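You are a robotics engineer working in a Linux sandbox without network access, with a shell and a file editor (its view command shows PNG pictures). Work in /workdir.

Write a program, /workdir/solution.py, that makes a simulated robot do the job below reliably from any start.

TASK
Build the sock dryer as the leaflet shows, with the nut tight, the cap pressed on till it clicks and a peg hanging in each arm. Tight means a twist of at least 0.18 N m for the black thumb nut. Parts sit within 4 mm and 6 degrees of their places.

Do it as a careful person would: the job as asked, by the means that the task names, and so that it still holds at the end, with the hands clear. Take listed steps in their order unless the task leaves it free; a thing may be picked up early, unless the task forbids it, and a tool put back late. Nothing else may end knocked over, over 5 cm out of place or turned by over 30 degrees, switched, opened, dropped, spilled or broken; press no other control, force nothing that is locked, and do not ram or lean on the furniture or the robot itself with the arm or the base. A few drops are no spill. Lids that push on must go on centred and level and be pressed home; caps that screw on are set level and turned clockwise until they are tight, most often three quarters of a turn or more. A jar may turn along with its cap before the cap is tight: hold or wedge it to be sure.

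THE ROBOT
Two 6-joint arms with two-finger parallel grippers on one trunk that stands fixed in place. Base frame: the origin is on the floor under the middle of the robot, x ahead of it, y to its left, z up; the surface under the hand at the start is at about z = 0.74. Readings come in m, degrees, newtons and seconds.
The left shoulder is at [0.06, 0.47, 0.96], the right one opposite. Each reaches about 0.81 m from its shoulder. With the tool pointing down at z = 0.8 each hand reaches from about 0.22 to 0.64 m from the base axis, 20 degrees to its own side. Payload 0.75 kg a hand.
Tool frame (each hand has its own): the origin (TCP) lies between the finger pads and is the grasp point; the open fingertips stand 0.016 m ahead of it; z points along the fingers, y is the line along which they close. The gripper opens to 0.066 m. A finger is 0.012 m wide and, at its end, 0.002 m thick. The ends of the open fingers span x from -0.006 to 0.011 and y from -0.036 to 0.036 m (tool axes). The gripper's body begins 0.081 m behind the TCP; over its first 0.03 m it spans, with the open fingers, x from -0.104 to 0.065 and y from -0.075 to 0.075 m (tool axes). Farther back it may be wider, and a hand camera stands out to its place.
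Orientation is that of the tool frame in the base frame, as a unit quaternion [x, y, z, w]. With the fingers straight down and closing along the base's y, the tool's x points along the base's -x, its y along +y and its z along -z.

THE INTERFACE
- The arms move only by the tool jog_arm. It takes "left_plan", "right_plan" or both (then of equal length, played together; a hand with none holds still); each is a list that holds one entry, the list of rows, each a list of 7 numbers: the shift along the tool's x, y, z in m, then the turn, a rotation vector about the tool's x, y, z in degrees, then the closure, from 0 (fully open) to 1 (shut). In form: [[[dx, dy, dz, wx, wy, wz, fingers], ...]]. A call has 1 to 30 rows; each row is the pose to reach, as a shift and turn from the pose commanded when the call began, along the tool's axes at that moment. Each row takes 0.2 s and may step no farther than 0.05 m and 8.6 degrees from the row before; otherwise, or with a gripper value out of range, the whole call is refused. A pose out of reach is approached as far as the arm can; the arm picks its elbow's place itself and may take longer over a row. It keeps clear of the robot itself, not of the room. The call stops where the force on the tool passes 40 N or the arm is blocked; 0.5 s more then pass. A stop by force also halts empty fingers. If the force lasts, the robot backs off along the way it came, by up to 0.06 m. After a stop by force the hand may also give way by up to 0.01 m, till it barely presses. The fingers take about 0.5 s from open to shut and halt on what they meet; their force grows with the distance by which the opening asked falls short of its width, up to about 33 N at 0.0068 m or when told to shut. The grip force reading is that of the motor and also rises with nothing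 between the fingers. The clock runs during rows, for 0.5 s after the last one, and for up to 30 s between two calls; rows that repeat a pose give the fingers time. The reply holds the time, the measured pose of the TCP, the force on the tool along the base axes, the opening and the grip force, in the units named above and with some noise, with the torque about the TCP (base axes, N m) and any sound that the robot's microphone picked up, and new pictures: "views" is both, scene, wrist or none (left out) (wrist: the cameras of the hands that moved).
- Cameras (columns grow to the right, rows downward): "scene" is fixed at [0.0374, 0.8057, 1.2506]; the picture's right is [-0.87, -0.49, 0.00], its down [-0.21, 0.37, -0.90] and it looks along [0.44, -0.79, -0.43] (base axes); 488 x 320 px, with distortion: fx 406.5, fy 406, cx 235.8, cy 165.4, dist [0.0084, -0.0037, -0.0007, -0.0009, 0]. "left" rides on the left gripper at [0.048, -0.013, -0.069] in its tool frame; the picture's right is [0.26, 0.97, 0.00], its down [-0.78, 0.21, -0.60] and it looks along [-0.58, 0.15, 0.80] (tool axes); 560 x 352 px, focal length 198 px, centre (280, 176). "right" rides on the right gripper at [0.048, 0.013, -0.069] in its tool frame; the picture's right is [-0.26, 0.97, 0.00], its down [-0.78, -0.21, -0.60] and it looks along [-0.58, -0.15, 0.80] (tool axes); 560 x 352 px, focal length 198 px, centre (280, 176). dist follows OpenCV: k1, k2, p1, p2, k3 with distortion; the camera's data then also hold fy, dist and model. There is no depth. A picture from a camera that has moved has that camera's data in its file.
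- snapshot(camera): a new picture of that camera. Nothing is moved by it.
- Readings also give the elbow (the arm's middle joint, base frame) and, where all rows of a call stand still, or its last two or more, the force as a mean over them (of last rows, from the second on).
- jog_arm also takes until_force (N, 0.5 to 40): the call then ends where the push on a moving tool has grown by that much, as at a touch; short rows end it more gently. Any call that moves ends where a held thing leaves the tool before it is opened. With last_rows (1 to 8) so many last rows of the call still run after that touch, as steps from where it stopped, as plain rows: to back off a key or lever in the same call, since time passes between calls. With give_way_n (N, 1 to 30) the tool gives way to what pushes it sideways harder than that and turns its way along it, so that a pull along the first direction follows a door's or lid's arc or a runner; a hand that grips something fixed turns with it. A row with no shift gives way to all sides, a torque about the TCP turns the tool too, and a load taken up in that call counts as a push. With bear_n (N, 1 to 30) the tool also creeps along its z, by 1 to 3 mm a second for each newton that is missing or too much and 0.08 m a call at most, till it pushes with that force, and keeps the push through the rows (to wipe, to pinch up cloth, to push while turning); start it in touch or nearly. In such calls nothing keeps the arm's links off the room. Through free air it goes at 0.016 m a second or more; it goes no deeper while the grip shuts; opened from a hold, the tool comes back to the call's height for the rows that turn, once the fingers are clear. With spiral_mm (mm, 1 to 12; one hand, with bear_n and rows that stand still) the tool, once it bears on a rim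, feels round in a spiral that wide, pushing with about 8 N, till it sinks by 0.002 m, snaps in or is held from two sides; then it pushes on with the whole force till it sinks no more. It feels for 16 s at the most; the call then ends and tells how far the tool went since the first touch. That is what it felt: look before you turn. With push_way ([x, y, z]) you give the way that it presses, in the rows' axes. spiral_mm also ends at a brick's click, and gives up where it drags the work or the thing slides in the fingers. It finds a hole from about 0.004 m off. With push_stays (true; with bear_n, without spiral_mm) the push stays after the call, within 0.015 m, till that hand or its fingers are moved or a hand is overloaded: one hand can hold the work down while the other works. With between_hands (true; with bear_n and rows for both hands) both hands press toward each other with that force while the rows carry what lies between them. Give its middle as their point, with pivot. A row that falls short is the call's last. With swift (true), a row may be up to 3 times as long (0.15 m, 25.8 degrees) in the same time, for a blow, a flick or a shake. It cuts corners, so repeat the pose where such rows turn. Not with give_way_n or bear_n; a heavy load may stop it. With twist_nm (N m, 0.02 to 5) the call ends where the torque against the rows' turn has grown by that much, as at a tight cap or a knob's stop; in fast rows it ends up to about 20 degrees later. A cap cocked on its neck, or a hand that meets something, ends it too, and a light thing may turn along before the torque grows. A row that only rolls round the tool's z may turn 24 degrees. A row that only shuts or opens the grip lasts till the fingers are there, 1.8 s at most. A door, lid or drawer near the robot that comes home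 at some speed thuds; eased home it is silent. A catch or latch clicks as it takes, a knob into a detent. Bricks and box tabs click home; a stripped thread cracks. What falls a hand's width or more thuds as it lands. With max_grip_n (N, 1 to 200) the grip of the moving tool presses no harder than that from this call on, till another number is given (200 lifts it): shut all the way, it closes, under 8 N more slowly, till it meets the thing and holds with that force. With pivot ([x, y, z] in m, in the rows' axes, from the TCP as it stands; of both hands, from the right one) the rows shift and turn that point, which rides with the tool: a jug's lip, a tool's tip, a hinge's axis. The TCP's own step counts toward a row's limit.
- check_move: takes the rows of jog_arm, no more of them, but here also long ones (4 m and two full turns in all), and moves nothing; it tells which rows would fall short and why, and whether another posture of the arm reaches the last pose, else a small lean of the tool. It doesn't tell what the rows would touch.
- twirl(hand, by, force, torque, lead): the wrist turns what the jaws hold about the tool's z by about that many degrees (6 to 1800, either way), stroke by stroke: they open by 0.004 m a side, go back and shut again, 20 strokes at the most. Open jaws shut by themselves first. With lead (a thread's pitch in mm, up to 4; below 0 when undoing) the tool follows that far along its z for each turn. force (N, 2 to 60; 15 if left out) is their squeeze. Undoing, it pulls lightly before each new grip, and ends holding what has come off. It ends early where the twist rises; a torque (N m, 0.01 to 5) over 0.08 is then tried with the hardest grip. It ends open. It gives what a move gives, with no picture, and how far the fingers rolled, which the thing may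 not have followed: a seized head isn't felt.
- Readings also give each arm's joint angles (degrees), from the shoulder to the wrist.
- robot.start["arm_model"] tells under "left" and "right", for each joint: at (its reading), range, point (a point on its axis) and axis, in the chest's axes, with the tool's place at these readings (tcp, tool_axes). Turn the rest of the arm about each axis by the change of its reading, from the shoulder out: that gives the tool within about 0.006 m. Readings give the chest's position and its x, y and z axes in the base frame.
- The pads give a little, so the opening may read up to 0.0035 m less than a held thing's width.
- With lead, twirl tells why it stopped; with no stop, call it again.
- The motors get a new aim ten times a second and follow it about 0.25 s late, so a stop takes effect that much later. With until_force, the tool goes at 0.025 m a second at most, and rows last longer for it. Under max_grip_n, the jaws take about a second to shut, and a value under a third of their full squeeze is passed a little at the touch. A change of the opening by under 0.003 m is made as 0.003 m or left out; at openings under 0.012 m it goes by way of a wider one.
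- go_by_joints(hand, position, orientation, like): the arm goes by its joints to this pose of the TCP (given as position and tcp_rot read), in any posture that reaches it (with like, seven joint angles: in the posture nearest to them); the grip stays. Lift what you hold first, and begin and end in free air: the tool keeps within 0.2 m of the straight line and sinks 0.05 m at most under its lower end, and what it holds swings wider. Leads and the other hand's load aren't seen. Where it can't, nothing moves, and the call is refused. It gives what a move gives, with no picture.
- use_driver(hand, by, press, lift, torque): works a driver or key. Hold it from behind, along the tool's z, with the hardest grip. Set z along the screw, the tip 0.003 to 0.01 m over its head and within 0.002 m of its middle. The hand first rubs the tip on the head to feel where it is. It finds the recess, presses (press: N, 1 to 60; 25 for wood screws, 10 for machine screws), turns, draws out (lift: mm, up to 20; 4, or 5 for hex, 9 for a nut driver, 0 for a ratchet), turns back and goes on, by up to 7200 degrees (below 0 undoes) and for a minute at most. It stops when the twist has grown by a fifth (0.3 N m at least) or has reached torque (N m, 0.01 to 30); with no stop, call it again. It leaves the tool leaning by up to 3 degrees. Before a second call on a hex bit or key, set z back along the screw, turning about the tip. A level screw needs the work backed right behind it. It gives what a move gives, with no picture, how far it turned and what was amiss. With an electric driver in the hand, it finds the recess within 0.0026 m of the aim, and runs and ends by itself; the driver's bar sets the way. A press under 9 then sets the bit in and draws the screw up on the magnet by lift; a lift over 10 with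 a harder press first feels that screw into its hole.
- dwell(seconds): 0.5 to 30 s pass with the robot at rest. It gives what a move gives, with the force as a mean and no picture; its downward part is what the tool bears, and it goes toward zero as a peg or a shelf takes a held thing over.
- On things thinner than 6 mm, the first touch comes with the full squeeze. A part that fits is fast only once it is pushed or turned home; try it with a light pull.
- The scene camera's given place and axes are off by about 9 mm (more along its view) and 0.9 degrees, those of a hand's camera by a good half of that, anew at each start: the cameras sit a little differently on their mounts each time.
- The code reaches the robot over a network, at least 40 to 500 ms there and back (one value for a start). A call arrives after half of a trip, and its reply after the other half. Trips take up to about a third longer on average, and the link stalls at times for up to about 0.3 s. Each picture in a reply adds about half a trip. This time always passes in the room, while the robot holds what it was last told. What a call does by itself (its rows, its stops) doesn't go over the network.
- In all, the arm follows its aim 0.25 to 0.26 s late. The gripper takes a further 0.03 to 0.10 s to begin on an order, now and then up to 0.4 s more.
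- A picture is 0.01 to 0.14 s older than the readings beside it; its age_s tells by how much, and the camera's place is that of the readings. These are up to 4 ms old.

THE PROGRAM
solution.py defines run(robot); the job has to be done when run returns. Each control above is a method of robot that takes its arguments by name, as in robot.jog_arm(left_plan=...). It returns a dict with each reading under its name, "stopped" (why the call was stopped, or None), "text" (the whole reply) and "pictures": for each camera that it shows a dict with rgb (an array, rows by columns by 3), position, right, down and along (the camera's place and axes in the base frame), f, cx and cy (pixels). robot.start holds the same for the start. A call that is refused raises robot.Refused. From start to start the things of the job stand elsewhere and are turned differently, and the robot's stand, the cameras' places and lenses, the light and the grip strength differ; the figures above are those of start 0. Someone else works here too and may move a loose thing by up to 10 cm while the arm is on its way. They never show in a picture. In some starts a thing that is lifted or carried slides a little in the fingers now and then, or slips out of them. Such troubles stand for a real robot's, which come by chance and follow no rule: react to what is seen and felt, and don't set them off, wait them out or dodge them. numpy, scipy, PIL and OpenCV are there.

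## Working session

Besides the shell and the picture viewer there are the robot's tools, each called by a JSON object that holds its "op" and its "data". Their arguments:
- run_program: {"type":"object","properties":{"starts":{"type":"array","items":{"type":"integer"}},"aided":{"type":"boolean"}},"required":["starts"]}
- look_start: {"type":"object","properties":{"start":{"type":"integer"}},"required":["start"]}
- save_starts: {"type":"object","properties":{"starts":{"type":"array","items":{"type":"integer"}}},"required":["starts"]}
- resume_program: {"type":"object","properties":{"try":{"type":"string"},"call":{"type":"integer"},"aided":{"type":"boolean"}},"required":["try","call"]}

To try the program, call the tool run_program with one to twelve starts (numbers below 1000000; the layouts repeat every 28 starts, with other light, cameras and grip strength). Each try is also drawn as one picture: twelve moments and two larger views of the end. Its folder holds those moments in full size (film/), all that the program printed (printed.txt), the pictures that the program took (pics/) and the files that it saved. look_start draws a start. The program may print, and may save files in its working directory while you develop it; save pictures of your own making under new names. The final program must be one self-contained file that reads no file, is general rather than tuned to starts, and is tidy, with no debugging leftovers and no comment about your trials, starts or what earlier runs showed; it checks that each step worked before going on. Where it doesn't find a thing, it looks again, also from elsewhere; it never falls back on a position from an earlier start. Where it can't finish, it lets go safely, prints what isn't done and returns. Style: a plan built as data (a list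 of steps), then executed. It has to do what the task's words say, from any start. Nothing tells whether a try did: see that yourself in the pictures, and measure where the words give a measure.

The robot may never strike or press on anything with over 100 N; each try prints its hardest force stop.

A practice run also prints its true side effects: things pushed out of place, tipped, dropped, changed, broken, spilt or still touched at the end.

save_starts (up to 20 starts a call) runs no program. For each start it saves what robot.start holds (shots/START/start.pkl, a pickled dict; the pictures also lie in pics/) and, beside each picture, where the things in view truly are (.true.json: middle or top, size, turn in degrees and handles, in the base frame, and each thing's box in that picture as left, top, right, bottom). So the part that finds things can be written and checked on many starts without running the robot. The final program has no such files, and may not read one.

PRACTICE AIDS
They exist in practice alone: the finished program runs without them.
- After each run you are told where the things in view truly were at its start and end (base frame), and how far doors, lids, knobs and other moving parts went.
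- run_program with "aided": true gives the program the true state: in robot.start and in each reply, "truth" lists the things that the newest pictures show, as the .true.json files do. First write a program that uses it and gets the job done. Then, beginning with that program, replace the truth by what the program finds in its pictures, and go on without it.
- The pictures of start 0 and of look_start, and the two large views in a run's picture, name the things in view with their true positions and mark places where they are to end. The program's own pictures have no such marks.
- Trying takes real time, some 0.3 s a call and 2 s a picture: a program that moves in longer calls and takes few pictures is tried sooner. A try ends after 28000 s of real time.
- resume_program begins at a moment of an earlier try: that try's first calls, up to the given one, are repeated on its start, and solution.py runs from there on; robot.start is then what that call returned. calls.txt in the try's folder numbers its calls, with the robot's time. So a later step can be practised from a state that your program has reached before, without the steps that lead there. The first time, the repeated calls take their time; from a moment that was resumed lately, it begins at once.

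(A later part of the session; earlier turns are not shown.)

```bash
cd /workdir; cat src/f_search.py src/g_plan.py | head -330
```

```text
# ---------------------------------------------------------------- finding parts

VOXEL = 0.002
ROUND = turn(2, np.arange(0, 360, 10) * DEG)
RANDOM = np.random.default_rng(0)
DEMANDS = (0.74, 0.74, 0.74, 0.64, 0.56)
LOOSE = np.r_[np.full(3, 0.003), np.full(3, 8 * DEG)]
# How parts may lie, as turns about their own x and y, and which poses look nearly alike.
LIES = dict(arm=[(0, 0), (0, 10), (180, 0), (90, -5), (-90, -5), (90, -11), (-90, -11)], sleeve=[(0, 0), (90, 0)], disc=[(0, 0)],
            dish=[(0, 0), (0, 0), (108, 0), (146, 0), (180, 0)], hub=[(0, 0), (0, 0), (90, 0), (180, 0)],
            nut=[(0, 0), (37, 0), (180, 0)], cap=[(0, 0), (90, 0), (180, 0)], peg=[(0, 0), (81, 0), (81, 0), (180, 0)])
TWINS = dict(arm=at(z=0.0096) @ turn(0, np.array([90, 180, 270]) * DEG) @ at(z=-0.0096), hub=turn(2, np.array([15, 30, 45]) * DEG),
             nut=at(z=0.0062) @ turn(0, [np.pi]), cap=turn(0, [np.pi]), peg=turn(2, [np.pi / 2]))


def ground(points):
    """The height of table, board, rails or base under points given in the board's frame."""
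    x, y = points[..., 0], points[..., 1]
    rails = (abs(abs(x - 0.0421) - 0.026) < 0.004) & (abs(y - 0.29) < 0.135)
    return np.select([rails, np.hypot(x, y) < 0.04, np.hypot(x, y) < BASE_RADIUS, over_board(x, y) > 0], [0.7696, 0.7736, BASE_TOP, BOARD], TABLE)


class Volume:
    """How much each place over a stretch of the table has a colour in all the pictures that show it."""

    def __init__(self, pictures, colour, layout, low, high):
        self.layout, self.low, self.count = layout, low, ((high - low) / VOXEL).astype(int)
        total, weight = np.zeros((2, *self.count[::-1]), np.float32)
        x, y = np.meshgrid(*[low[k] + VOXEL * np.arange(self.count[k]) for k in (0, 1)])
        for picture in pictures:
            camera = inv(layout) @ picture.T
            K = np.array([[picture.f, 0, picture.centre[0]], [0, picture.f, picture.centre[1]], [0, 0, 1]]) @ inv(camera)[:3]
            near = 0.04 / ((x - camera[0, 3]) ** 2 + (y - camera[1, 3]) ** 2 + (BOARD - camera[2, 3]) ** 2)
            near = (near * (K[2, 0] * x + K[2, 1] * y + K[2, 2] * BOARD + K[2, 3] > 0.03)).astype(np.float32)
            layers = np.dstack([picture.colour(colour) * picture.view, picture.view])
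            for k in range(self.count[2]):
                plane = np.c_[K[:, :2] * VOXEL, K @ [*low[:2], low[2] + k * VOXEL, 1]]
                seen = cv2.warpPerspective(layers, plane, self.count[:2], flags=cv2.WARP_INVERSE_MAP | cv2.INTER_LINEAR)
                total[k] += seen[..., 0] * near
                weight[k] += seen[..., 1] * near
        self.values = (total / (weight + 0.25) * ((x < LEAFLET[0]) | (y > LEAFLET[1]))).T.copy()

    def cells(self, points):
        return tuple(np.moveaxis(np.clip((points - self.low) / VOXEL + 0.5, 0, self.count - 1).astype(np.int32), -1, 0))

    def erase(self, thing, fading=0.8):
        for shift in np.array(grid(*[[-0.002, 0, 0.002]] * 3)).T:
            self.values[self.cells(carry(inv(self.layout), thing.points()) + shift)] *= fading

    def guesses(self, kind, count):
        """Poses at which a part rests on the ground, lies within the colour and has none around it."""
        shape = SHAPES[kind]
        share = 1 + 3 * abs(shape.skin[:, 5]) * (kind == 'sleeve')
        skin = RANDOM.choice(shape.skin, min(80, len(share)), replace=False, p=share / share.sum())
        core, halo = skin[:, :3] - 0.001 * skin[:, 3:], skin[:, :3] + 0.006 * skin[:, 3:]
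        halo = halo[depth_in(shape.solids, halo).max(1) < -0.004]
        feet = np.r_[RANDOM.permutation(shape.corners)[:40], skin[:30, :3]]

        def gap(T):
            points = carry(T, feet)
            return (points[..., 2] - ground(points)).min(-1)

        def merit(T):
            lit = 0.15 + np.maximum(T[..., 2, :3] @ skin[:, 3:].T, 0)
            return np.average(self.values[self.cells(carry(T, core))], -1, lit) - 0.7 * self.values[self.cells(carry(T, halo))].mean(-1)

        salient = np.maximum(self.values - 0.8 * uniform_filter(self.values, (45, 45, 1)), 0)[..., 4:] ** 3
        spots = np.unravel_index(np.searchsorted(np.cumsum(salient, dtype=float), RANDOM.random(12000) * salient.sum(dtype=float)), salient.shape)
        lies = RANDOM.choice(LIES[kind], 12000) * DEG
        T = turn(2, RANDOM.uniform(0, 2 * np.pi, 12000)) @ turn(1, lies[:, 1]) @ turn(0, lies[:, 0])
        T[:, :3, 3] = self.low + VOXEL * np.transpose(spots) - (T[:, :3, :3] @ RANDOM.choice(core, 12000)[..., None])[..., 0]
        T[:, 2, 3] -= gap(T)
        marks = core[:6] if kind == 'arm' else np.zeros((1, 3))
        for keep, size in zip((300, 300, 200, 200, 100, 100, 60, 60, 60, 60), np.geomspace(1, 0.25, 10)):
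            T = T[distinct(T, merit(T), marks, keep, 0.006)]
            steps = RANDOM.normal(size=(len(T), 16, 6)) * LOOSE * size * (np.arange(16) > 0)[:, None]
            steps[..., 3:5] *= RANDOM.random((len(T), 16, 1)) < 0.5
            T = T[:, None] @ pose(steps)
            T = T[np.arange(len(T)), (merit(T) - 15 * np.maximum(abs(gap(T)) - 0.002, 0)).argmax(1)]
        T = T[distinct(T, merit(T), marks, count, 0.012)]
        return self.layout @ T[merit(T) > max(0.08, 0.4 * merit(T).max())]


def distinct(poses, merits, marks, count, gap):
    """The best poses that differ by a gap at the marks."""
    order = np.argsort(-merits)[:3000]
    places, kept = carry(poses[order], marks), []
    while len(order) and len(kept) < count:
        kept.append(order[0])
        others = norm(places - places[0]).mean(1) > gap
        order, places = order[others], places[others]
    return kept


def best_views(pictures, thing, count):
    """The pictures that show a thing largest."""
    points = carry(thing.T, thing.shape.corners[::3])
    size = [(picture.lookup(picture.view, uv) * (depth > 0)).mean() / norm(picture.place - thing.place)
            for picture in pictures for uv, depth in [picture.project(points)]]
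    return [pictures[i] for i in np.argsort(size)[::-1][:count] if size[i] > 1]


def likeness(thing, pictures, blinds):
    """The share of a thing's upper faces that shows in its colour."""
    skin, found = thing.skin(), []
    for picture in pictures:
        facing = (skin[:, 5] > 0.5) & ((skin[:, 3:] * unit(picture.place - skin[:, :3])).sum(1) > 0.2)
        points = skin[facing, :3][picture.shows(skin[facing, :3], [thing, *blinds])]
        found += list(picture.lookup(picture.colour(thing.shape.colour), picture.project(points)[0]))
    return np.sum(found) / (len(found) + 3)


def refine(thing, pictures, blinds, rounds=((3, 2, 1.5), (1.5, 1, 1))):
    """Fits a thing's edges to the pictures and rates how well it is seen."""
    for widths in rounds:
        found = fit(pictures, [thing], {thing: widths[0] * LOOSE}, widths, None, blinds=blinds)
    doubt = dict(hub=0.12, dish=0.05, nut=0.04, cap=0.04).get(thing.kind, 0) * (thing.T[2, 2] < -0.5)
    thing.rating = rate(found[thing]) * ramp(likeness(thing, pictures, blinds), -0.2, 0.7) - doubt
    return thing


def best_twin(thing, pictures, blinds):
    """The best fit among the poses that look like a thing's; a small part may lie any way."""
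    while thing.rating > 0.3:
        twins = list(thing.T @ TWINS.get(thing.kind, [EYE]))
        if thing.kind in ('cap', 'nut', 'sleeve') and thing.rating < 0.78:
            twins += [at(*thing.place) @ spin @ turn(0, roll * DEG) for roll, _ in LIES[thing.kind] for spin in ROUND[::3 if roll % 180 else 36]]
        best = max((refine(Thing(thing.kind, twin), pictures, blinds) for twin in twins), key=lambda twin: twin.rating)
        if best.rating < thing.rating + 0.015:
            break
        thing = best
    return thing


def pin(part, pictures, things, play, starts, enough=0.8):
    """Fits a part, with the things that ride on it, from one starting pose after another; the later ones must fit clearly better."""
    group, fits = [part] + [thing for thing in things if part in thing.chain()[1:]], []
    for start, doubt in zip(starts, [0, *np.linspace(0.04, 0.07, len(starts))]):
        part.local = part.home = start
        for widths in ((4, 3, 2), (1.5, 1.5, 1)):
            found = fit(pictures, group, {part: play}, widths, None, blinds=[thing for thing in things if thing not in group])
        fits.append((rate(*found.values()) - doubt, rate(*found.values()), part.local, start))
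        _, part.rating, part.local, part.home = max(fits, key=lambda fit: fit[0])
        if len(fits) >= 4 and part.rating > enough:
            break


def search(kind, pictures, volume, known, count):
    """Up to so many parts of a kind that the pictures show besides the known things."""
    found, rated, demands = [], [], list(DEMANDS)
    while len(found) < count and demands:
        demand = demands.pop(0)
        for T in volume.guesses(kind, 3 + 2 * (count - len(found))):
            views = best_views(pictures, Thing(kind, T), 5)
            rated.append(best_twin(refine(Thing(kind, T), views, known + found), views, known + found))
            if rated[-1].rating < 0.5:
                volume.erase(rated[-1], 0.98)
        rated = [thing for thing in rated if thing.rating > min(DEMANDS)]
        for thing in sorted(rated, key=lambda thing: -thing.rating):
            overlap = max((depth_in(other.solids(), thing.points()).max(1) > -0.002).mean() for other in known + found if other.kind != 'board')
            if thing.rating > demand and overlap < 0.25 and len(found) < count:
                found.append(thing)
                volume.erase(thing)
                demands = list(DEMANDS)
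    return found


# ---------------------------------------------------------------- planning

EITHER_WAY = np.r_[ROUND, ROUND @ turn(0, np.pi)]
SYMMETRY = dict(dish=ROUND, sleeve=EITHER_WAY, hub=ROUND[::6], arm=ROUND[:1], disc=EITHER_WAY, nut=ROUND, cap=ROUND, peg=ROUND[::18])
HANDOVER_COST, STOPOVER_COST = 3, 20
PICK_LIFT, RELEASE_ROOM, RING_WIDTH = 0.06, 0.009, 0.0264
ALOFT = at(z=2)
Pick = namedtuple('Pick', 'part arm q aim grasp width opening')


def tool_at(place, heading, tilt, roll):
    """The tool with its pads at a place, tilted from straight down towards a heading (degrees)."""
    return place @ turn(2, heading * DEG) @ turn(1, -tilt * DEG) @ DOWN @ turn(2, roll * DEG) @ at(*-PAD)


def opening(width, room=0.016):
    return np.minimum(width + room, OPEN)


def backed(tool, distance=0.05):
    """The tool drawn back from a grasp, along its fingers and a little upwards."""
    return tool @ at(*distance * unit(np.array([0.3 * tool[2, 0], 0, -1])))


@cache
def grasps(kind):
    """The ways to hold a part: the tool's pose in the part's frame, the width held, and a cost."""
    def family(width, cost, xs, zs, headings, tilts, frame=EYE):
        x, z, heading, tilt, roll = grid(xs, zs, headings, tilts, [0, 180])
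        return tool_at(at(x, 0, z) @ frame, heading, tilt, roll), np.full(len(x), width), cost(x, z, abs(tilt)) + 0 * x

    upper, every = np.arange(0, 91, 10), np.arange(0, 181, 10)
    if kind == 'arm':
        sets = [family(0.0092, lambda x, z, tilt: 12 * (x + 0.04) + tilt / 150, [-0.04, -0.02, 0, 0.015], [0.01], [0], np.arange(-165, 181, 15)),
                family(RING_WIDTH, lambda x, z, tilt: 2, [RING], [0.012], [135, 155, 180, 205, 225], np.arange(15, 76, 15)),
                *[family(0.0129, lambda x, z, tilt: 10 * (x + 0.04) + 100 * rise + tilt / 150, xs, [0.0096], [0], np.arange(-60, 61, 15),
                         turn(0, side * DEG) @ at(z=rise)) for side in (90, -90) for xs, rise in (([-0.025, -0.005, 0.015], 0), ([RING], 0.009))]]
    elif kind == 'peg':
        sets = [family(0.022, lambda x, z, tilt: tilt / 200, [0], [0.024], np.arange(0, 180, 30), np.arange(0, 106, 15)),
                family(0.0072, lambda x, z, tilt: 0.5, [0], [0.009, 0.004], [0], np.arange(60, 136, 15))]
    else:
        width, middle, heights, headings, tilts = dict(
            dish=(0.0254, 0.008, [0.008, 0.014], [0], every), sleeve=(0.026, 0, [-0.01, 0, 0.008, 0.014], [0], upper),
            hub=(0.058, 0, [0, 0.006], [0, 15, 30, 45], every), disc=(0.0542, 0, [0.0015, 0.003, 0.0045], [0], upper),
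            nut=(0.0312, 0.003, [0.003, 0.005], [0], every), cap=(0.017, -0.002, [-0.002, 0.001], [0], every))[kind]
        sets = [family(width, lambda x, z, tilt: abs(z - middle) / np.ptp(SHAPES[kind].corners[:, 2]) * 2 + tilt / 200, [0], heights, headings, tilts)]
    tools, widths, costs = map(np.concatenate, zip(*sets))
    part = Space(EYE, [Thing(kind, ALOFT).points()])
    clear = [part.hand_gap(ALOFT @ tool, width + 0.006) > 0.001 and part.hand_gap(ALOFT @ tool @ at(z=-0.015), opening(width)) > 0.002
             for tool, width in zip(tools, widths)]
    return tools[clear], widths[clear], costs[clear]


def cheapest(bounds, price, patience=10 ** 6):
    """The cheapest choice, given what each costs at least and a function that gives a choice's cost and result."""
    best = np.inf, None
    for index in zip(*np.unravel_index(np.argsort(bounds, axis=None)[:patience], np.shape(bounds))):
        if not bounds[index] < best[0] - 0.1:
            break
        best = min(best, price(*index), key=lambda choice: choice[0])
    return best


def ease(arm, tools):
    """The better posture for each tool pose, and how awkward it is."""
    q = np.nan_to_num(arm.postures(tools))
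    margin = (np.minimum(q - LOW, HIGH - q) * [1, 4, 1, 1, 1, 1]).min(-1)
    cost = (2 * ramp(q[..., 2], 55 * DEG, 22 * DEG) ** 2 + 2 * ramp(abs(q[..., 4]), 28 * DEG, 8 * DEG) + ramp(margin, 25 * DEG, 5 * DEG)
            + 0.1 * abs(q[..., 3]) + 0.03 * abs(q[..., 5]))
    over_table = (tools[..., 2, :3] @ PALM.corners.T).min(-1) + tools[..., 2, 3] > TABLE
    cost = np.where((margin > 5 * DEG) & (q[..., 2] > 22 * DEG) & (abs(q[..., 4]) > 8 * DEG) & over_table, cost, np.inf)
    return np.where((cost[0] <= cost[1])[..., None], q[0], q[1]), cost.min(0)


class Space:
    """Obstacles as points over the table."""

    def __init__(self, layout, points):
        self.layout, self.to_board, self.points = layout, inv(layout), np.concatenate(points).astype(np.float32)
        self.tall = self.points[self.points[:, 2] > 0.8][::3]

    def plus(self, *points):
        return Space(self.layout, [self.points, *points])

    def hand_gap(self, tool, width, load=None):
        """How far a hand, and a part that rides on it, stay from the obstacles. The fingertips may graze the table."""
        local = carry(inv(tool).astype(np.float32), self.points)
        local = local[(abs(local - np.float32([-0.01, 0, -0.07])) < np.float32([0.14, 0.14, 0.2])).all(1)]
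        gaps = [PALM.distance(local) - 0.003, FINGER.distance(np.c_[local[:, 0], abs(local[:, 1]) - width / 2, local[:, 2]])]
        tips = FINGER.corners + [0, width / 2, -0.003]
        corners = [tips, tips * [1, -1, 1], PALM.corners * 1.03]
        if load:
            gaps.append(load.shape.distance(carry(inv(load.local), local)))
            corners.append(carry(load.local, load.shape.corners))
        corners = carry(self.to_board @ tool, np.concatenate(corners))
        return min(*gaps, (corners[:, 2] - np.where(over_board(*corners.T[:2]) > -0.004, BOARD, TABLE)).min())

    def gap(self, arm, path, width, load=None, enough=0.0):
        """The least gap of hand and forearm along a path; ends early under enough."""
        least = ROOM
        for _, fore, tool in zip(*arm.frames(np.atleast_2d(path))):
            local = carry(inv(fore), self.tall)
            local[:, 0] -= np.clip(local[:, 0], 0, FOREARM)
            least = min(least, self.hand_gap(tool, width, load), norm(local).min(initial=1) - 0.05)
            if least < enough:
                break
        return least

    def stroke(self, arm, q, tools, width):
        """What it costs to take the tool from a posture through some poses (inf: it can't be done)."""
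        line = [arm.tool(q)]
        if self.hand_gap(line[0], width) < 0.001:
            return np.inf
        for T in tools:
            line += list(blend(line[-1], T, int(apart(line[-1], T)[0] / 0.015) + 1))
        costs = ease(arm, np.array(line))[1]
        if costs.max() == np.inf or (path := arm.trace(line, q)) is None:
            return np.inf
        gap = self.gap(arm, path, width, enough=0.001)
        return costs.max() - costs[0] + 1.5 * ramp(gap, 0.007, 0.001) ** 2 if gap >= 0.001 else np.inf

    def route(self, arm, goal):
        """Postures that lead the arm to a goal, clear of everything and with its load over the table."""
        ends = [min(self.gap(arm, q, arm.width, arm.held, -1) - 0.002, 0.02) for q in (arm.q, goal)]
        front = min(max(0.2, self.layout[0, 3] - 0.2 if arm.held else 0), arm.place[0], arm.tool(goal)[0, 3]) - 0.01

        @cache
        def free(a, b):
            path = arm.between([stops[a], stops[b]], 0.015)
            tools = arm.tool(path)
            near = [ends[k] + 0.25 * np.maximum(apart(tools, arm.tool(stops[k]))[0] - 0.03, 0) for k in (0, 1)]
            needs = np.minimum(np.minimum(*near), 0.02)
            return tools[:, 0, 3].min() > front and all(self.gap(arm, path[i], arm.width, arm.held) >= needs[i] for i in RANDOM.permutation(len(path)))

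        stops = [arm.q, goal, *arm.trail] + [q - [0, lift, 0, 0, 0, 0] for q in (arm.q, goal) for lift in (8 * DEG, 20 * DEG)]
        stops += [path[-1] for q in (arm.q, goal) if (path := arm.trace(blend(arm.tool(q), backed(arm.tool(q), 0.08), 5), q)) is not None]
        for spread in np.linspace(0.1, 0.7, 80):
            q = arm.q + (goal - arm.q) * RANDOM.random() + RANDOM.normal(size=6) * spread * [0.6, 0.5, 0.7, 1, 1, 1] - [0, 0.2, 0, 0, 0, 0]
            q = np.clip(q, LOW + [0.1, 0.1, 0.4, 0.1, 0.1, 0.1], HIGH - 0.1)
            if arm.tool(q)[0, 3] > front and self.gap(arm, q, arm.width, arm.held) > 0.02:
                stops.append(q)
        lengths = norm((np.array(stops)[:, None] - stops) * [1, 1, 1, 0.4, 0.4, 0.2]) + 0.1
        while True:
            before, way = dijkstra(lengths, indices=0, return_predecessors=True)[1], [1]
            while way[-1] > 0:
                way.append(before[way[-1]])
            if way[-1] < 0:
                raise Setback(f'no free way for the {arm.side} arm')
            blocked = next((pair for pair in zip(way, way[1:]) if not free(*sorted(pair))), None)
            if not blocked:
                return [stops[i] for i in way[-2::-1]]
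            lengths[blocked] = lengths[blocked[::-1]] = np.inf


class Reach:
    """For each grasp (rows), the best of some tool poses (columns) for an arm to come to, open at and rise from."""

    def __init__(self, space, arm, tools, extra_costs, openings, lift):
        self.space, self.arm, self.tools, self.lift = space, arm, tools, lift
        self.q, costs = ease(arm, tools)
        self.costs, self.openings = costs + extra_costs, np.broadcast_to(openings, costs.shape)
```

```bash
cd /workdir; cat src/f_search.py src/g_plan.py | tail -n +331; cat src/h_work.py
```

```text
        self.bounds = self.costs.min(1)
        self.best = cache(lambda k: cheapest(self.costs[k], lambda s: self.price(k, s)))

    def price(self, k, s):
        q, tool = self.q[k, s], self.tools[k, s]
        cost = self.costs[k, s] + self.space.stroke(self.arm, q, [backed(tool)], self.openings[k, s])
        if cost < np.inf:
            cost += self.space.stroke(self.arm, q, [at(z=self.lift) @ tool], self.openings[k, s])
        return cost, s


def hand_points(tool, width):
    return np.concatenate([thing.points()[::2 if thing.kind == 'palm' else 1] for thing in hand_at(tool, width)])


def passing_cost(first, first_width, second, second_width):
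    """How well two hands get along on one part (inf: they would touch)."""
    gap = ROOM
    for a, a_width, b, b_width in ((first, first_width, second, second_width), (second, second_width, first, first_width)):
        if gap > 0.003:
            space = Space(EYE, [hand_points(ALOFT @ a, a_width)])
            gap = min(gap, *[space.hand_gap(ALOFT @ b @ at(z=-back), width) for back, width in ((0, b_width), (0, opening(b_width)), (0.025, opening(b_width)))])
    return HANDOVER_COST + 1.5 * ramp(gap, 0.012, 0.003) + ramp(first[:3, 2] @ second[:3, 2], 0, 0.8) if gap > 0.003 else np.inf


class Chooser:
    """Chooses the hands and grasps that bring a part to its seat, which it enters from some height (lift) above."""

    def __init__(self, space, arms, kind, seat, lift):
        self.space, self.arms, self.kind, self.lift = space, arms, kind, lift
        self.tools, self.widths, self.costs = grasps(kind)
        self.turns = SYMMETRY[kind][::max(1, len(SYMMETRY[kind]) // 12)]
        # A peg may face any way, and be let go a little above its seat.
        variants = np.concatenate([at(z=z) @ ROUND[::2] for z in (0, 0.006, 0.014, 0.02)]) if kind == 'peg' else SYMMETRY[kind]
        self.goals, self.goal_costs = seat @ variants, 40 * variants[:, 2, 3]
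        self.ends = cache(lambda arm: self.reach_goals(arm, self.tools, self.widths))

    def reach_goals(self, arm, tools, widths):
        return Reach(self.space, arm, self.goals @ tools[:, None], self.goal_costs, opening(widths[:, None], RELEASE_ROOM), self.lift)

    def reach_part(self, arm, part, daring):
        """A long part that lies flat may be taken askew: it turns as the fingers shut. Daring picks vary more and leave less room."""
        lies = self.kind == 'arm' or abs(part.T[2, 2]) < 0.9
        index, skew = grid(np.arange(len(SYMMETRY[self.kind]))[::3 if lies and self.kind != 'peg' else 1], [0, -15, 15, -30, 30] if lies else [0])
        sway, room = EYE, 0.016
        if daring:
            index, skew, room = RANDOM.choice(index, 400), RANDOM.uniform(-55, 55, 400) * lies, RANDOM.uniform(0.007, 0.016, 400)
            sway = about(PAD, pose(RANDOM.uniform([-0.003, 0, -0.004, 0, -0.17, 0], [0.003, 0, 0.001, 0, 0.17, 0], (400, 6))))
        holds = SYMMETRY[self.kind][index] @ self.tools[:, None] @ sway
        tools = about((part.T @ holds @ [*PAD, 1])[..., :3], turn(2, skew * DEG)) @ part.T @ holds
        by_ring = (self.widths == RING_WIDTH)[:, None]
        holds = np.where(by_ring[..., None, None], inv(part.T) @ tools, holds)
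        costs = np.where(abs(skew) > np.where(by_ring, 15, np.where(abs(tools[..., 2, 1]) < 0.5, 90, 0)), np.inf, abs(skew) / 12)
        return holds, Reach(self.space, arm, tools, costs, opening(self.widths[:, None], room + 0.0007 * abs(skew)), PICK_LIFT)

    def end(self, arm, k):
        return self.ends(arm).best(k)[0] + self.costs[k]

    @cache
    def least_end(self, arm):
        return cheapest(self.ends(arm).bounds + self.costs, lambda k: (self.end(arm, k), k))[0]

    def onward(self, arm, grasp, width, passes):
        """Cost and choice of the other hand's grasp, for a part to be passed on once or twice."""
        tools = self.turns[None] @ self.tools[:, None]
        facing = HANDOVER_COST + ramp(tools[..., :3, 2] @ grasp[:3, 2], 0, 0.8)
        facing[norm(tools[..., :3, 3] - 0.02 * tools[..., :3, 2] - grasp[:3, 3] + 0.02 * grasp[:3, 2]) < 0.03] = np.inf
        if passes == 1:
            rest, bounds = lambda k, s: self.end(arm.other, k), self.ends(arm.other).bounds + self.costs
        else:
            rest = lambda k, s: self.onward(arm.other, tools[k, s], self.widths[k], 1)[0] + self.costs[k] / 2
            bounds = self.costs / 2 + HANDOVER_COST + self.least_end(arm) + 0.5

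        def price(k, s):
            if passes == 1 and rest(k, s) == np.inf:
                return np.inf, None
            cost = passing_cost(grasp, width, tools[k, s], self.widths[k])
            return cost + (rest(k, s) if cost < np.inf else 0), (tools[k, s], self.widths[k])
        return cheapest(facing + bounds[:, None], price, 12 if passes == 2 else 10 ** 6)

    def from_table(self, parts, daring=False):
        """The best pick among some parts, or None. As a last resort a part is picked only to be set down elsewhere."""
        starts = [(part, arm, *self.reach_part(arm, part, daring)) for part in parts for arm in self.arms]
        bounds = [[reach.bounds + rest for rest in (self.ends(arm).bounds + self.costs, self.costs / 2 + HANDOVER_COST + self.least_end(arm.other) + 0.5,
                                                    self.costs / 2 + 2 * HANDOVER_COST + self.least_end(arm) + 1, self.costs + STOPOVER_COST)]
                  for _, arm, _, reach in starts]

        def price(i, passes, k):
            part, arm, holds, reach = starts[i]
            cost, s = reach.best(k)
            if cost == np.inf:
                return cost, None
            if passes in (1, 2):
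                cost += self.onward(arm, self.tools[k], self.widths[k], passes)[0] + self.costs[k] / 2
            else:
                cost += self.costs[k] + STOPOVER_COST if passes else self.end(arm, k)
            return cost, Pick(part, arm, reach.q[k, s], inv(part.T) @ reach.tools[k, s], holds[k, s], self.widths[k], reach.openings[k, s])
        return cheapest(np.array(bounds), price)[1]

    def from_hand(self, arm):
        """What to do with a held part: no passes with posture and goal, or some with the next grasp and width; or None."""
        def price(passes):
            if passes:
                cost, choice = self.onward(arm, inv(arm.held.local), arm.grip, passes)
                return cost, (passes, choice)
            reach = self.reach_goals(arm, inv(arm.held.local)[None], np.array([arm.grip]))
            cost, s = reach.best(0)
            return cost, (0, (reach.q[0, s], self.goals[s]))
        return cheapest(np.arange(3) * (HANDOVER_COST + 1.0), price)[1]


def meeting(space, giver, grasp, width):
    """Postures at which one hand offers its part and the other takes it with a grasp, low over the table and with the cameras looking down."""
    count, taker = 8000, giver.other
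    poses = space.layout @ at(*RANDOM.uniform([-0.19, -0.25, 0.84], [0, 0.3, 1.1], (count, 3)).T)
    poses[:, :3, :3] = Rotation.random(count, random_state=RANDOM).as_matrix()
    tools = poses @ inv(giver.held.local), poses @ grasp
    (first, first_cost), (second, second_cost) = ease(giver, tools[0]), ease(taker, tools[1])
    costs = first_cost + second_cost + 4 * poses[:, 2, 3] + (tools[0] @ giver.mount)[:, 2, 2] / 2 + (tools[1] @ taker.mount)[:, 2, 2]

    def price(i):
        cost = costs[i]
        for arm, q, wide in ((giver, first[i], giver.grip), (taker, second[i], width)):
            if min(space.gap(arm, q, OPEN, arm.held), arm.tool(q)[0, 3] - 0.2) < 0.022:
                return np.inf, None
            cost += space.stroke(arm, q, [arm.tool(q) @ at(z=-0.06)], OPEN)
        forearms = [carry(arm.frames(q)[1], np.linspace([0, 0, 0], [FOREARM, 0, 0], 8)) for arm, q in ((giver, first[i]), (taker, second[i]))]
        return cost if norm(forearms[0][:, None] - forearms[1]).min() > 0.16 else np.inf, (first[i], second[i])
    return cheapest(costs, price)[1]


def spare_place(space, arm):
    """A posture at which the hand holds its part just over a free bit of the board, upright and in both hands' reach if it can; or None."""
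    count = 8000
    x, y, heading, tilt, roll = RANDOM.uniform([-0.15, -0.38, 0, 0, 0], [0.08, 0.38, 360, 55, 360], (count, 5)).T
    tools = tool_at(space.layout @ at(x, y), heading, tilt, roll)
    load = carry(arm.held.local, arm.held.shape.corners)
    tips = FINGER.corners + [0, opening(arm.grip) / 2, 0]
    lowest = [(tools[:, 2, :3] @ points.T).min(1) for points in (load, tips, tips * [1, -1, 1], PALM.corners)]
    tools[:, 2, 3] = BOARD + 0.005 - np.min(lowest, 0)
    q, costs = ease(arm, tools)
    costs += 100 * (lowest[0] - np.min(lowest, 0)) - 3 * (tools @ arm.held.local)[:, 2, 2]
    costs += 15 * np.maximum(norm(tools[:, :2, 3] - arm.other.shoulder[:2, 3]) - 0.55, 0)

    def price(i):
        room = norm(space.points[:, :2] - (tools[i] @ arm.held.local)[:2, 3]).min() - norm(arm.held.shape.corners).max()
        if room < 0.02:
            return np.inf, None
        return costs[i] + ramp(room, 0.06, 0.02) + space.stroke(arm, q[i], [at(z=0.05) @ tools[i]], opening(arm.grip)), q[i]
    return cheapest(costs, price)[1]


def viewpoint(space, arm, spot, blinds, distance, elevation, unlike=()):
    """A posture from which the arm's camera sees a spot well, from another side than the given places; or None."""
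    count = 6000
    heading, rise = RANDOM.uniform(0, 2 * np.pi, count), elevation * DEG + RANDOM.normal(size=count) * 12 * DEG
    away = distance * RANDOM.uniform(0.95, 1.6, count) ** 2
    aim = turn(2, RANDOM.uniform(0, 2 * np.pi, count)) @ turn(1, RANDOM.uniform(-25, 25, count) * DEG) @ turn(0, RANDOM.uniform(-29, -20, count) * DEG)
    cameras = at(*spot) @ turn(2, heading) @ turn(1, -rise - np.pi / 2) @ at(z=-away) @ aim
    q, cost = ease(arm, cameras @ inv(arm.mount))
    cost = 0.5 * cost + 1.5 * away / distance + abs(rise - elevation * DEG) * 1.5 + 0.1 * abs(q - arm.q).sum(1) + 0.5 * cameras[:, 2, 2]
    for place in unlike:
        cost += 2 * (unit(cameras[:, :3, 3] - spot) @ unit(place - spot)) ** 2

    def price(i):
        if arm.tool(q[i])[0, 3] < 0.2 or space.gap(arm, q[i], OPEN) < 0.02:
            return np.inf, None
        return cost[i] + 4 * hidden(spot + ring(0.008, 0.002, 8), cameras[i, :3, 3], blinds, 0).mean(), q[i]
    return cheapest(cost, price, 1500)[1]


def swings(space, arm, nut):
    """Cost and choice (headings, tilt, roll) of a clockwise swing of the hand round the nut."""
    start, span, tilt, roll = grid(np.arange(0, 360, 10), [110, 90, 70, 50, 30], np.arange(20, 91, 10), [0, 180])
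    headings = start[:, None] - span[:, None] * np.linspace(0, 1, 9)
    tools = tool_at(at(*nut), headings, tilt[:, None], roll[:, None])
    q, costs = ease(arm, tools)
    costs = costs.max(1) + 150 / span + tilt / 50

    def price(i):
        path = arm.trace(tools[i], q[i, 0])
        if path is None or space.gap(arm, path, 0.046) < 0.002:
            return np.inf, None
        return costs[i] + space.stroke(arm, q[i, 0], [backed(tools[i, 0])], 0.046), (path, headings[i], tilt[i], roll[i])
    return cheapest(costs, price)


def bracing(space, arm, stand):
    """Cost and posture for pressing the shut fingers on the rim of the stand's base."""
    side, heading, tilt, roll = grid(np.arange(0, 360, 15), np.arange(0, 360, 15), np.arange(20, 66, 5), [0, 180])
    tools = tool_at(stand @ turn(2, side * DEG) @ at(0.061, 0, BASE_TOP + 0.014), heading - side, tilt, roll)
    tools[:, :3, 3] -= 0.005 * tools[:, :3, 2]
    q, costs = ease(arm, tools)
    costs += tilt / 40
    return cheapest(costs, lambda i: (costs[i] + space.stroke(arm, q[i], [backed(tools[i])], 0.004), q[i]))


# ---------------------------------------------------------------- the workplace

COUNTS = dict(dish=1, hub=1, disc=1, arm=6, sleeve=2, nut=1, cap=1, peg=6)
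HOME = (0.30, 0.35, 1.06, 0, 0, 0)
# Poses to look from, for the left hand: place, heading, tilt and roll. The right hand mirrors them.
OVERVIEWS = [(0.33, 0.27, 1.06, 0, 0, 0), (0.40, 0.16, 1.06, -40, 10, 0), (0.42, 0.36, 1.06, -80, 25, 0),
             (0.50, 0.25, 1.06, -20, 20, -150), (0.42, 0.2, 1.06, 60, 10, 0)]
# Places on and round the board to look at from near by.
PATCHES = [(-0.13, 0.22), (-0.13, 0.42), (0.02, 0.45), (0.03, 0.3), (0.15, 0.35), (0.15, 0.2), (0.02, 0.17), (-0.05, 0.33),
           (-0.12, -0.12), (-0.13, -0.35), (0.0, -0.38), (0.13, -0.38), (0.13, -0.2), (0.0, -0.18)]
OUTSKIRTS = [(-0.15, 0.05), (0.13, 0.05), (0.22, 0.25), (0.2, 0.48), (0.0, 0.55), (-0.17, 0.52),
             (-0.17, -0.5), (0.0, -0.52), (0.15, -0.48), (0.12, -0.06), (-0.15, -0.05)]
STAND_PLAY = np.array([0.0015, 0.0015, 1e-4, 1e-3, 1e-3, 1.5 * DEG])
# How loosely parts sit: the point where they bear, millimetres and degrees.
SLACK = dict(hub=(EYE, (0.3, 0.3, 0.7), (0.5, 0.5, 2)), arm=(at(TENON, 0, -0.003), (0.4, 0.4, 0.7), (3, 2, 2)), peg=(at(z=0.018), (1, 1, 1), (3, 3, 20)))


def keep_outs():
    """Walls before the leaflet and before the things at the table's end, in the board's frame."""
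    y, z = grid(np.arange(-0.6, LEAFLET[1], 0.012), np.arange(0, 0.26, 0.012))
    x, h = grid(np.arange(-0.22, 0.5, 0.012), np.arange(0, 0.16, 0.012))
    return np.r_[np.c_[LEAFLET[0] + 0.25 * z + 0.2 * np.maximum(y + 0.15, 0), y, TABLE + z], np.c_[x, 0.62 + 0.2 * h, TABLE + h]]


def trunk():
    """The front and the top of the robot's own trunk."""
    y, way = grid(np.arange(-0.2, 0.201, 0.0125), np.arange(-0.25, 0.15, 0.0125))
    return np.c_[0.125 - np.maximum(way, 0), y, 0.975 + np.minimum(way, 0)]


def resting_play(part):
    return spread(part, at(*part.place), (3, 3, 0.7), (1.2, 1.2, 5))


def gripped_play(arm):
    return spread(arm.held, arm.T @ at(*PAD), (2.5, 0.8, 2.5), (1.5, 5, 1.5))


def seated_play(part):
    bearing, millimetres, degrees = SLACK.get(part.kind, (EYE, (0.3, 0.3, 0.8), (0.7, 0.7, 1)))
    return spread(part, part.T @ bearing, millimetres, degrees)


class Workplace:
    """What is known of the table, and the means to look at it and to get about."""

    def __init__(self, robot):
        self.robot = robot
        self.arms = left, right = Arm(robot, 'left'), Arm(robot, 'right')
        left.other, right.other = right, left
        self.layout = self.board = self.stand = self.vanished = None
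        self.loose, self.placed = [], {}

    def things(self):
        return [self.board, self.stand, *self.placed.values(), *self.loose]

    def missing(self, kind):
        return COUNTS[kind] - sum(thing.kind == kind for thing in self.things() + [arm.held for arm in self.arms if arm.held])

    def space(self, arm=None):
        """The obstacles; for an arm that moves now, the other arm is one too."""
        points = [thing.points() for thing in self.things()] + [carry(self.layout, keep_outs()), trunk()]
        return Space(self.layout, points + ([arm.other.points(arm.other.q)] if arm else []))

    def travel(self, arm, q):
        if q is None:
            raise Setback(f'the {arm.side} arm has no place to go')
        way = self.space(arm).route(arm, q) if self.stand else [q]
        arm.drift, arm.way_out, arm.trail, arm.bias = EYE, None, [arm.q, *way], np.clip(arm.bias, -0.4 * DEG, 0.4 * DEG)
        arm.go(way)

    def travel_near(self, arm, q, tool):
        """Goes to a tool pose from which a straight way leads to a posture."""
        self.travel(arm, arm.line(q, [tool])[-1])

    def posture(self, arm, x, y, z, heading, tilt, roll):
        q, cost = ease(arm, tool_at(at(x, y * arm.way, z), heading * arm.way, tilt, roll * arm.way))
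        return q if cost < np.inf else None

    def park(self, arm):
        home = self.posture(arm, *HOME)
        if abs(arm.q - home).max() > 8 * DEG:
            self.travel(arm, home)

    def open_up(self, arm):
        """Opens an empty hand as wide as there is room for, to clear its camera's view."""
        if not arm.held and arm.width < OPEN - 0.003 and self.space(arm).hand_gap(arm.T, OPEN) > 0.004:
            arm.fingers(OPEN)

    def snap(self, *arms):
        arms[0].call('dwell', seconds=0.5)
        return [Picture(arm, self.robot.snapshot(camera=arm.side)['pictures'][arm.side]) for arm in arms]

    def view(self, arm, spot, distance, elevation, unlike=(), obstacles=()):
        """Moves a hand to where its camera sees a spot. Tells whether there is such a place."""
        blinds = self.things() + hand_at(arm.other.T, arm.other.width) + [arm.other.held] * bool(arm.other.held)
        q = viewpoint(self.space(arm).plus(*obstacles), arm, spot, blinds, distance, elevation, unlike)
        if q is not None:
            self.travel(arm, q)
            self.open_up(arm)
        return q is not None

    def tour(self, spots):
        """Pictures of places on the board, each from another side than the one before."""
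        pictures = []
        for spot in carry(self.layout, np.array([(x, y, 0.77) for x, y in spots])):
            arm = self.arms[int(spot[1] < self.layout[1, 3])]
            self.park(arm.other)
            if self.view(arm, spot, 0.19, 70, [picture.place for picture in pictures[-1:]]):
                pictures += self.snap(arm)
        return pictures

    def sight(self, pictures, part=None, play=None, starts=None):
        """Fits new pictures to the known things and the dryer to the pictures; then a part, from some starting poses."""
        holding = [picture for picture in pictures if picture.arm.held]
        for picture in holding:
            picture.arm.held.ride(picture)
        self.stand.home = self.stand.local
        marks = [thing for thing in self.things() if thing is not part]
        free = {self.stand: STAND_PLAY} | {thing: seated_play(thing) for thing in self.placed.values() if thing is not part}
        found = fit(pictures, marks, free, (4, 3, 2, 1.5, 1), 2 * CAMERA_PLAY, blinds=[part] * bool(part))
        dryer = [found[thing] for thing in free]
        if rate(*dryer) < 0.45 and np.sum(dryer, 0)[1] > 100:
            self.find_stand(pictures)
            fit(pictures, marks, free, (2, 1.5, 1), 2 * CAMERA_PLAY, blinds=[part] * bool(part))
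        if part:
            strays = pose(RANDOM.normal(size=(30, 6)) @ play.T * np.linspace(0.5, 4, 30)[:, None])
            pin(part, pictures, marks, play, part.local @ np.array([EYE, *TWINS.get(part.kind, []), *strays]) if starts is None else starts)
            marks, free[part] = [*marks, part], play
        for thing, counts in fit(pictures, marks, free, (1.5, 1, 1)).items():
            thing.rating = rate(counts)
        calibrate(pictures)
        for picture in pictures:
            if abs(picture.arm.q - picture.q).max() < 0.5 * DEG:
                picture.arm.drift = picture.T @ inv(picture.arm.camera(picture.q)) @ picture.arm.drift
        for picture in holding:
            picture.arm.held.ride(picture.arm)

    def find_stand(self, pictures):
        """Looks for the stand round its last known pose; it is taken to have moved only if it fits much better there."""
        before = self.stand.home
        for thing in [*pictures, *self.placed.values()]:
            thing.local = thing.home
        pin(self.stand, pictures, self.things(), 2 * STAND_PLAY, [before])
        rating, strays = self.stand.rating, pose(RANDOM.normal(size=(60, 6)) * [1, 1, 0, 0, 0, 15] * np.linspace(0.003, 0.015, 60)[:, None])
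        places = before @ at(*grid(*[np.arange(-0.11, 0.111, 0.004)] * 2))
        darkest = best_on_wood(pictures, places, np.r_[ring(BASE_RADIUS - 0.006, BASE_TOP), ring(BASE_RADIUS + 0.012, BOARD)], np.repeat([-1, 1], 36))
        pin(self.stand, pictures, self.things(), 2 * STAND_PLAY, [*before @ strays, *darkest @ strays[:20]], 0.65)
        self.stand.local = self.stand.home = self.stand.local if self.stand.rating > rating + 0.15 else before

    def survey(self):
        """Finds the board, calibrates both arms on it and finds the parts."""
        pictures, self.stand = [], None
        for arm in self.arms:
            arm.go([arm.q - [0, 2 * max(0.01, 1.06 - arm.place[2]), 0, 0, 0, 0]])
        for arm in self.arms:
            self.park(arm.other)
            for view in OVERVIEWS:
                if (q := self.posture(arm, *view)) is not None:
                    self.travel(arm, q)
                    pictures += self.snap(arm)
        self.layout = find_board(pictures)
        align(pictures, self.layout, 40)
        self.board, self.stand = Thing('board', self.layout), Thing('mast', self.layout)
        self.loose = [Thing('peg', self.layout @ at(0.0755, -0.175 - 0.047 * k, 0.789) @ turn(2, np.pi / 2)) for k in range(6)]
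        pictures += self.tour(PATCHES)
        align(pictures, self.layout, 7)
        for _ in range(2):
            self.gather(pictures, COUNTS)
            fit(pictures, self.things(), {thing: LOOSE for thing in self.loose}, (1.5, 1, 1), 2 * CAMERA_PLAY)
            for picture in pictures:
                picture.arm.sightings.clear()
                fit([picture], self.things(), widths=(1, 1), play=3 * CAMERA_PLAY)
            calibrate(pictures)

    def gather(self, pictures, kinds):
        """Searches the pictures for the parts that are missing."""
        for picture in pictures:
            picture.view = picture.clear(self.things())
        volume = cache(lambda colour: Volume(pictures, colour, self.layout, np.array([-0.25, -0.55, TABLE - 0.002]), np.array([0.32, 0.6, 0.81])))
        for kind in filter(self.missing, kinds):
            for thing in self.things()[1:]:
                volume(SHAPES[kind].colour).erase(thing)
            self.loose += search(kind, pictures, volume(SHAPES[kind].colour), self.things(), self.missing(kind))

    def look_for(self, kind):
        """Looks for missing parts: round the place where one vanished, then, if none is at hand, all over."""
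        tours, pictures = [PATCHES, OUTSKIRTS], []
        if self.vanished:
            tours.insert(0, carry(inv(self.layout), self.vanished.place + ring(0.05, 0, 4))[:, :2])
        for spots in tours:
            if spots is tours[0] and self.vanished or not any(part.kind == kind for part in self.loose):
                new = self.tour(spots)
                for picture in new:
                    self.sight([picture])
                pictures += new
                self.gather(pictures, [kind])
        self.vanished = None
```

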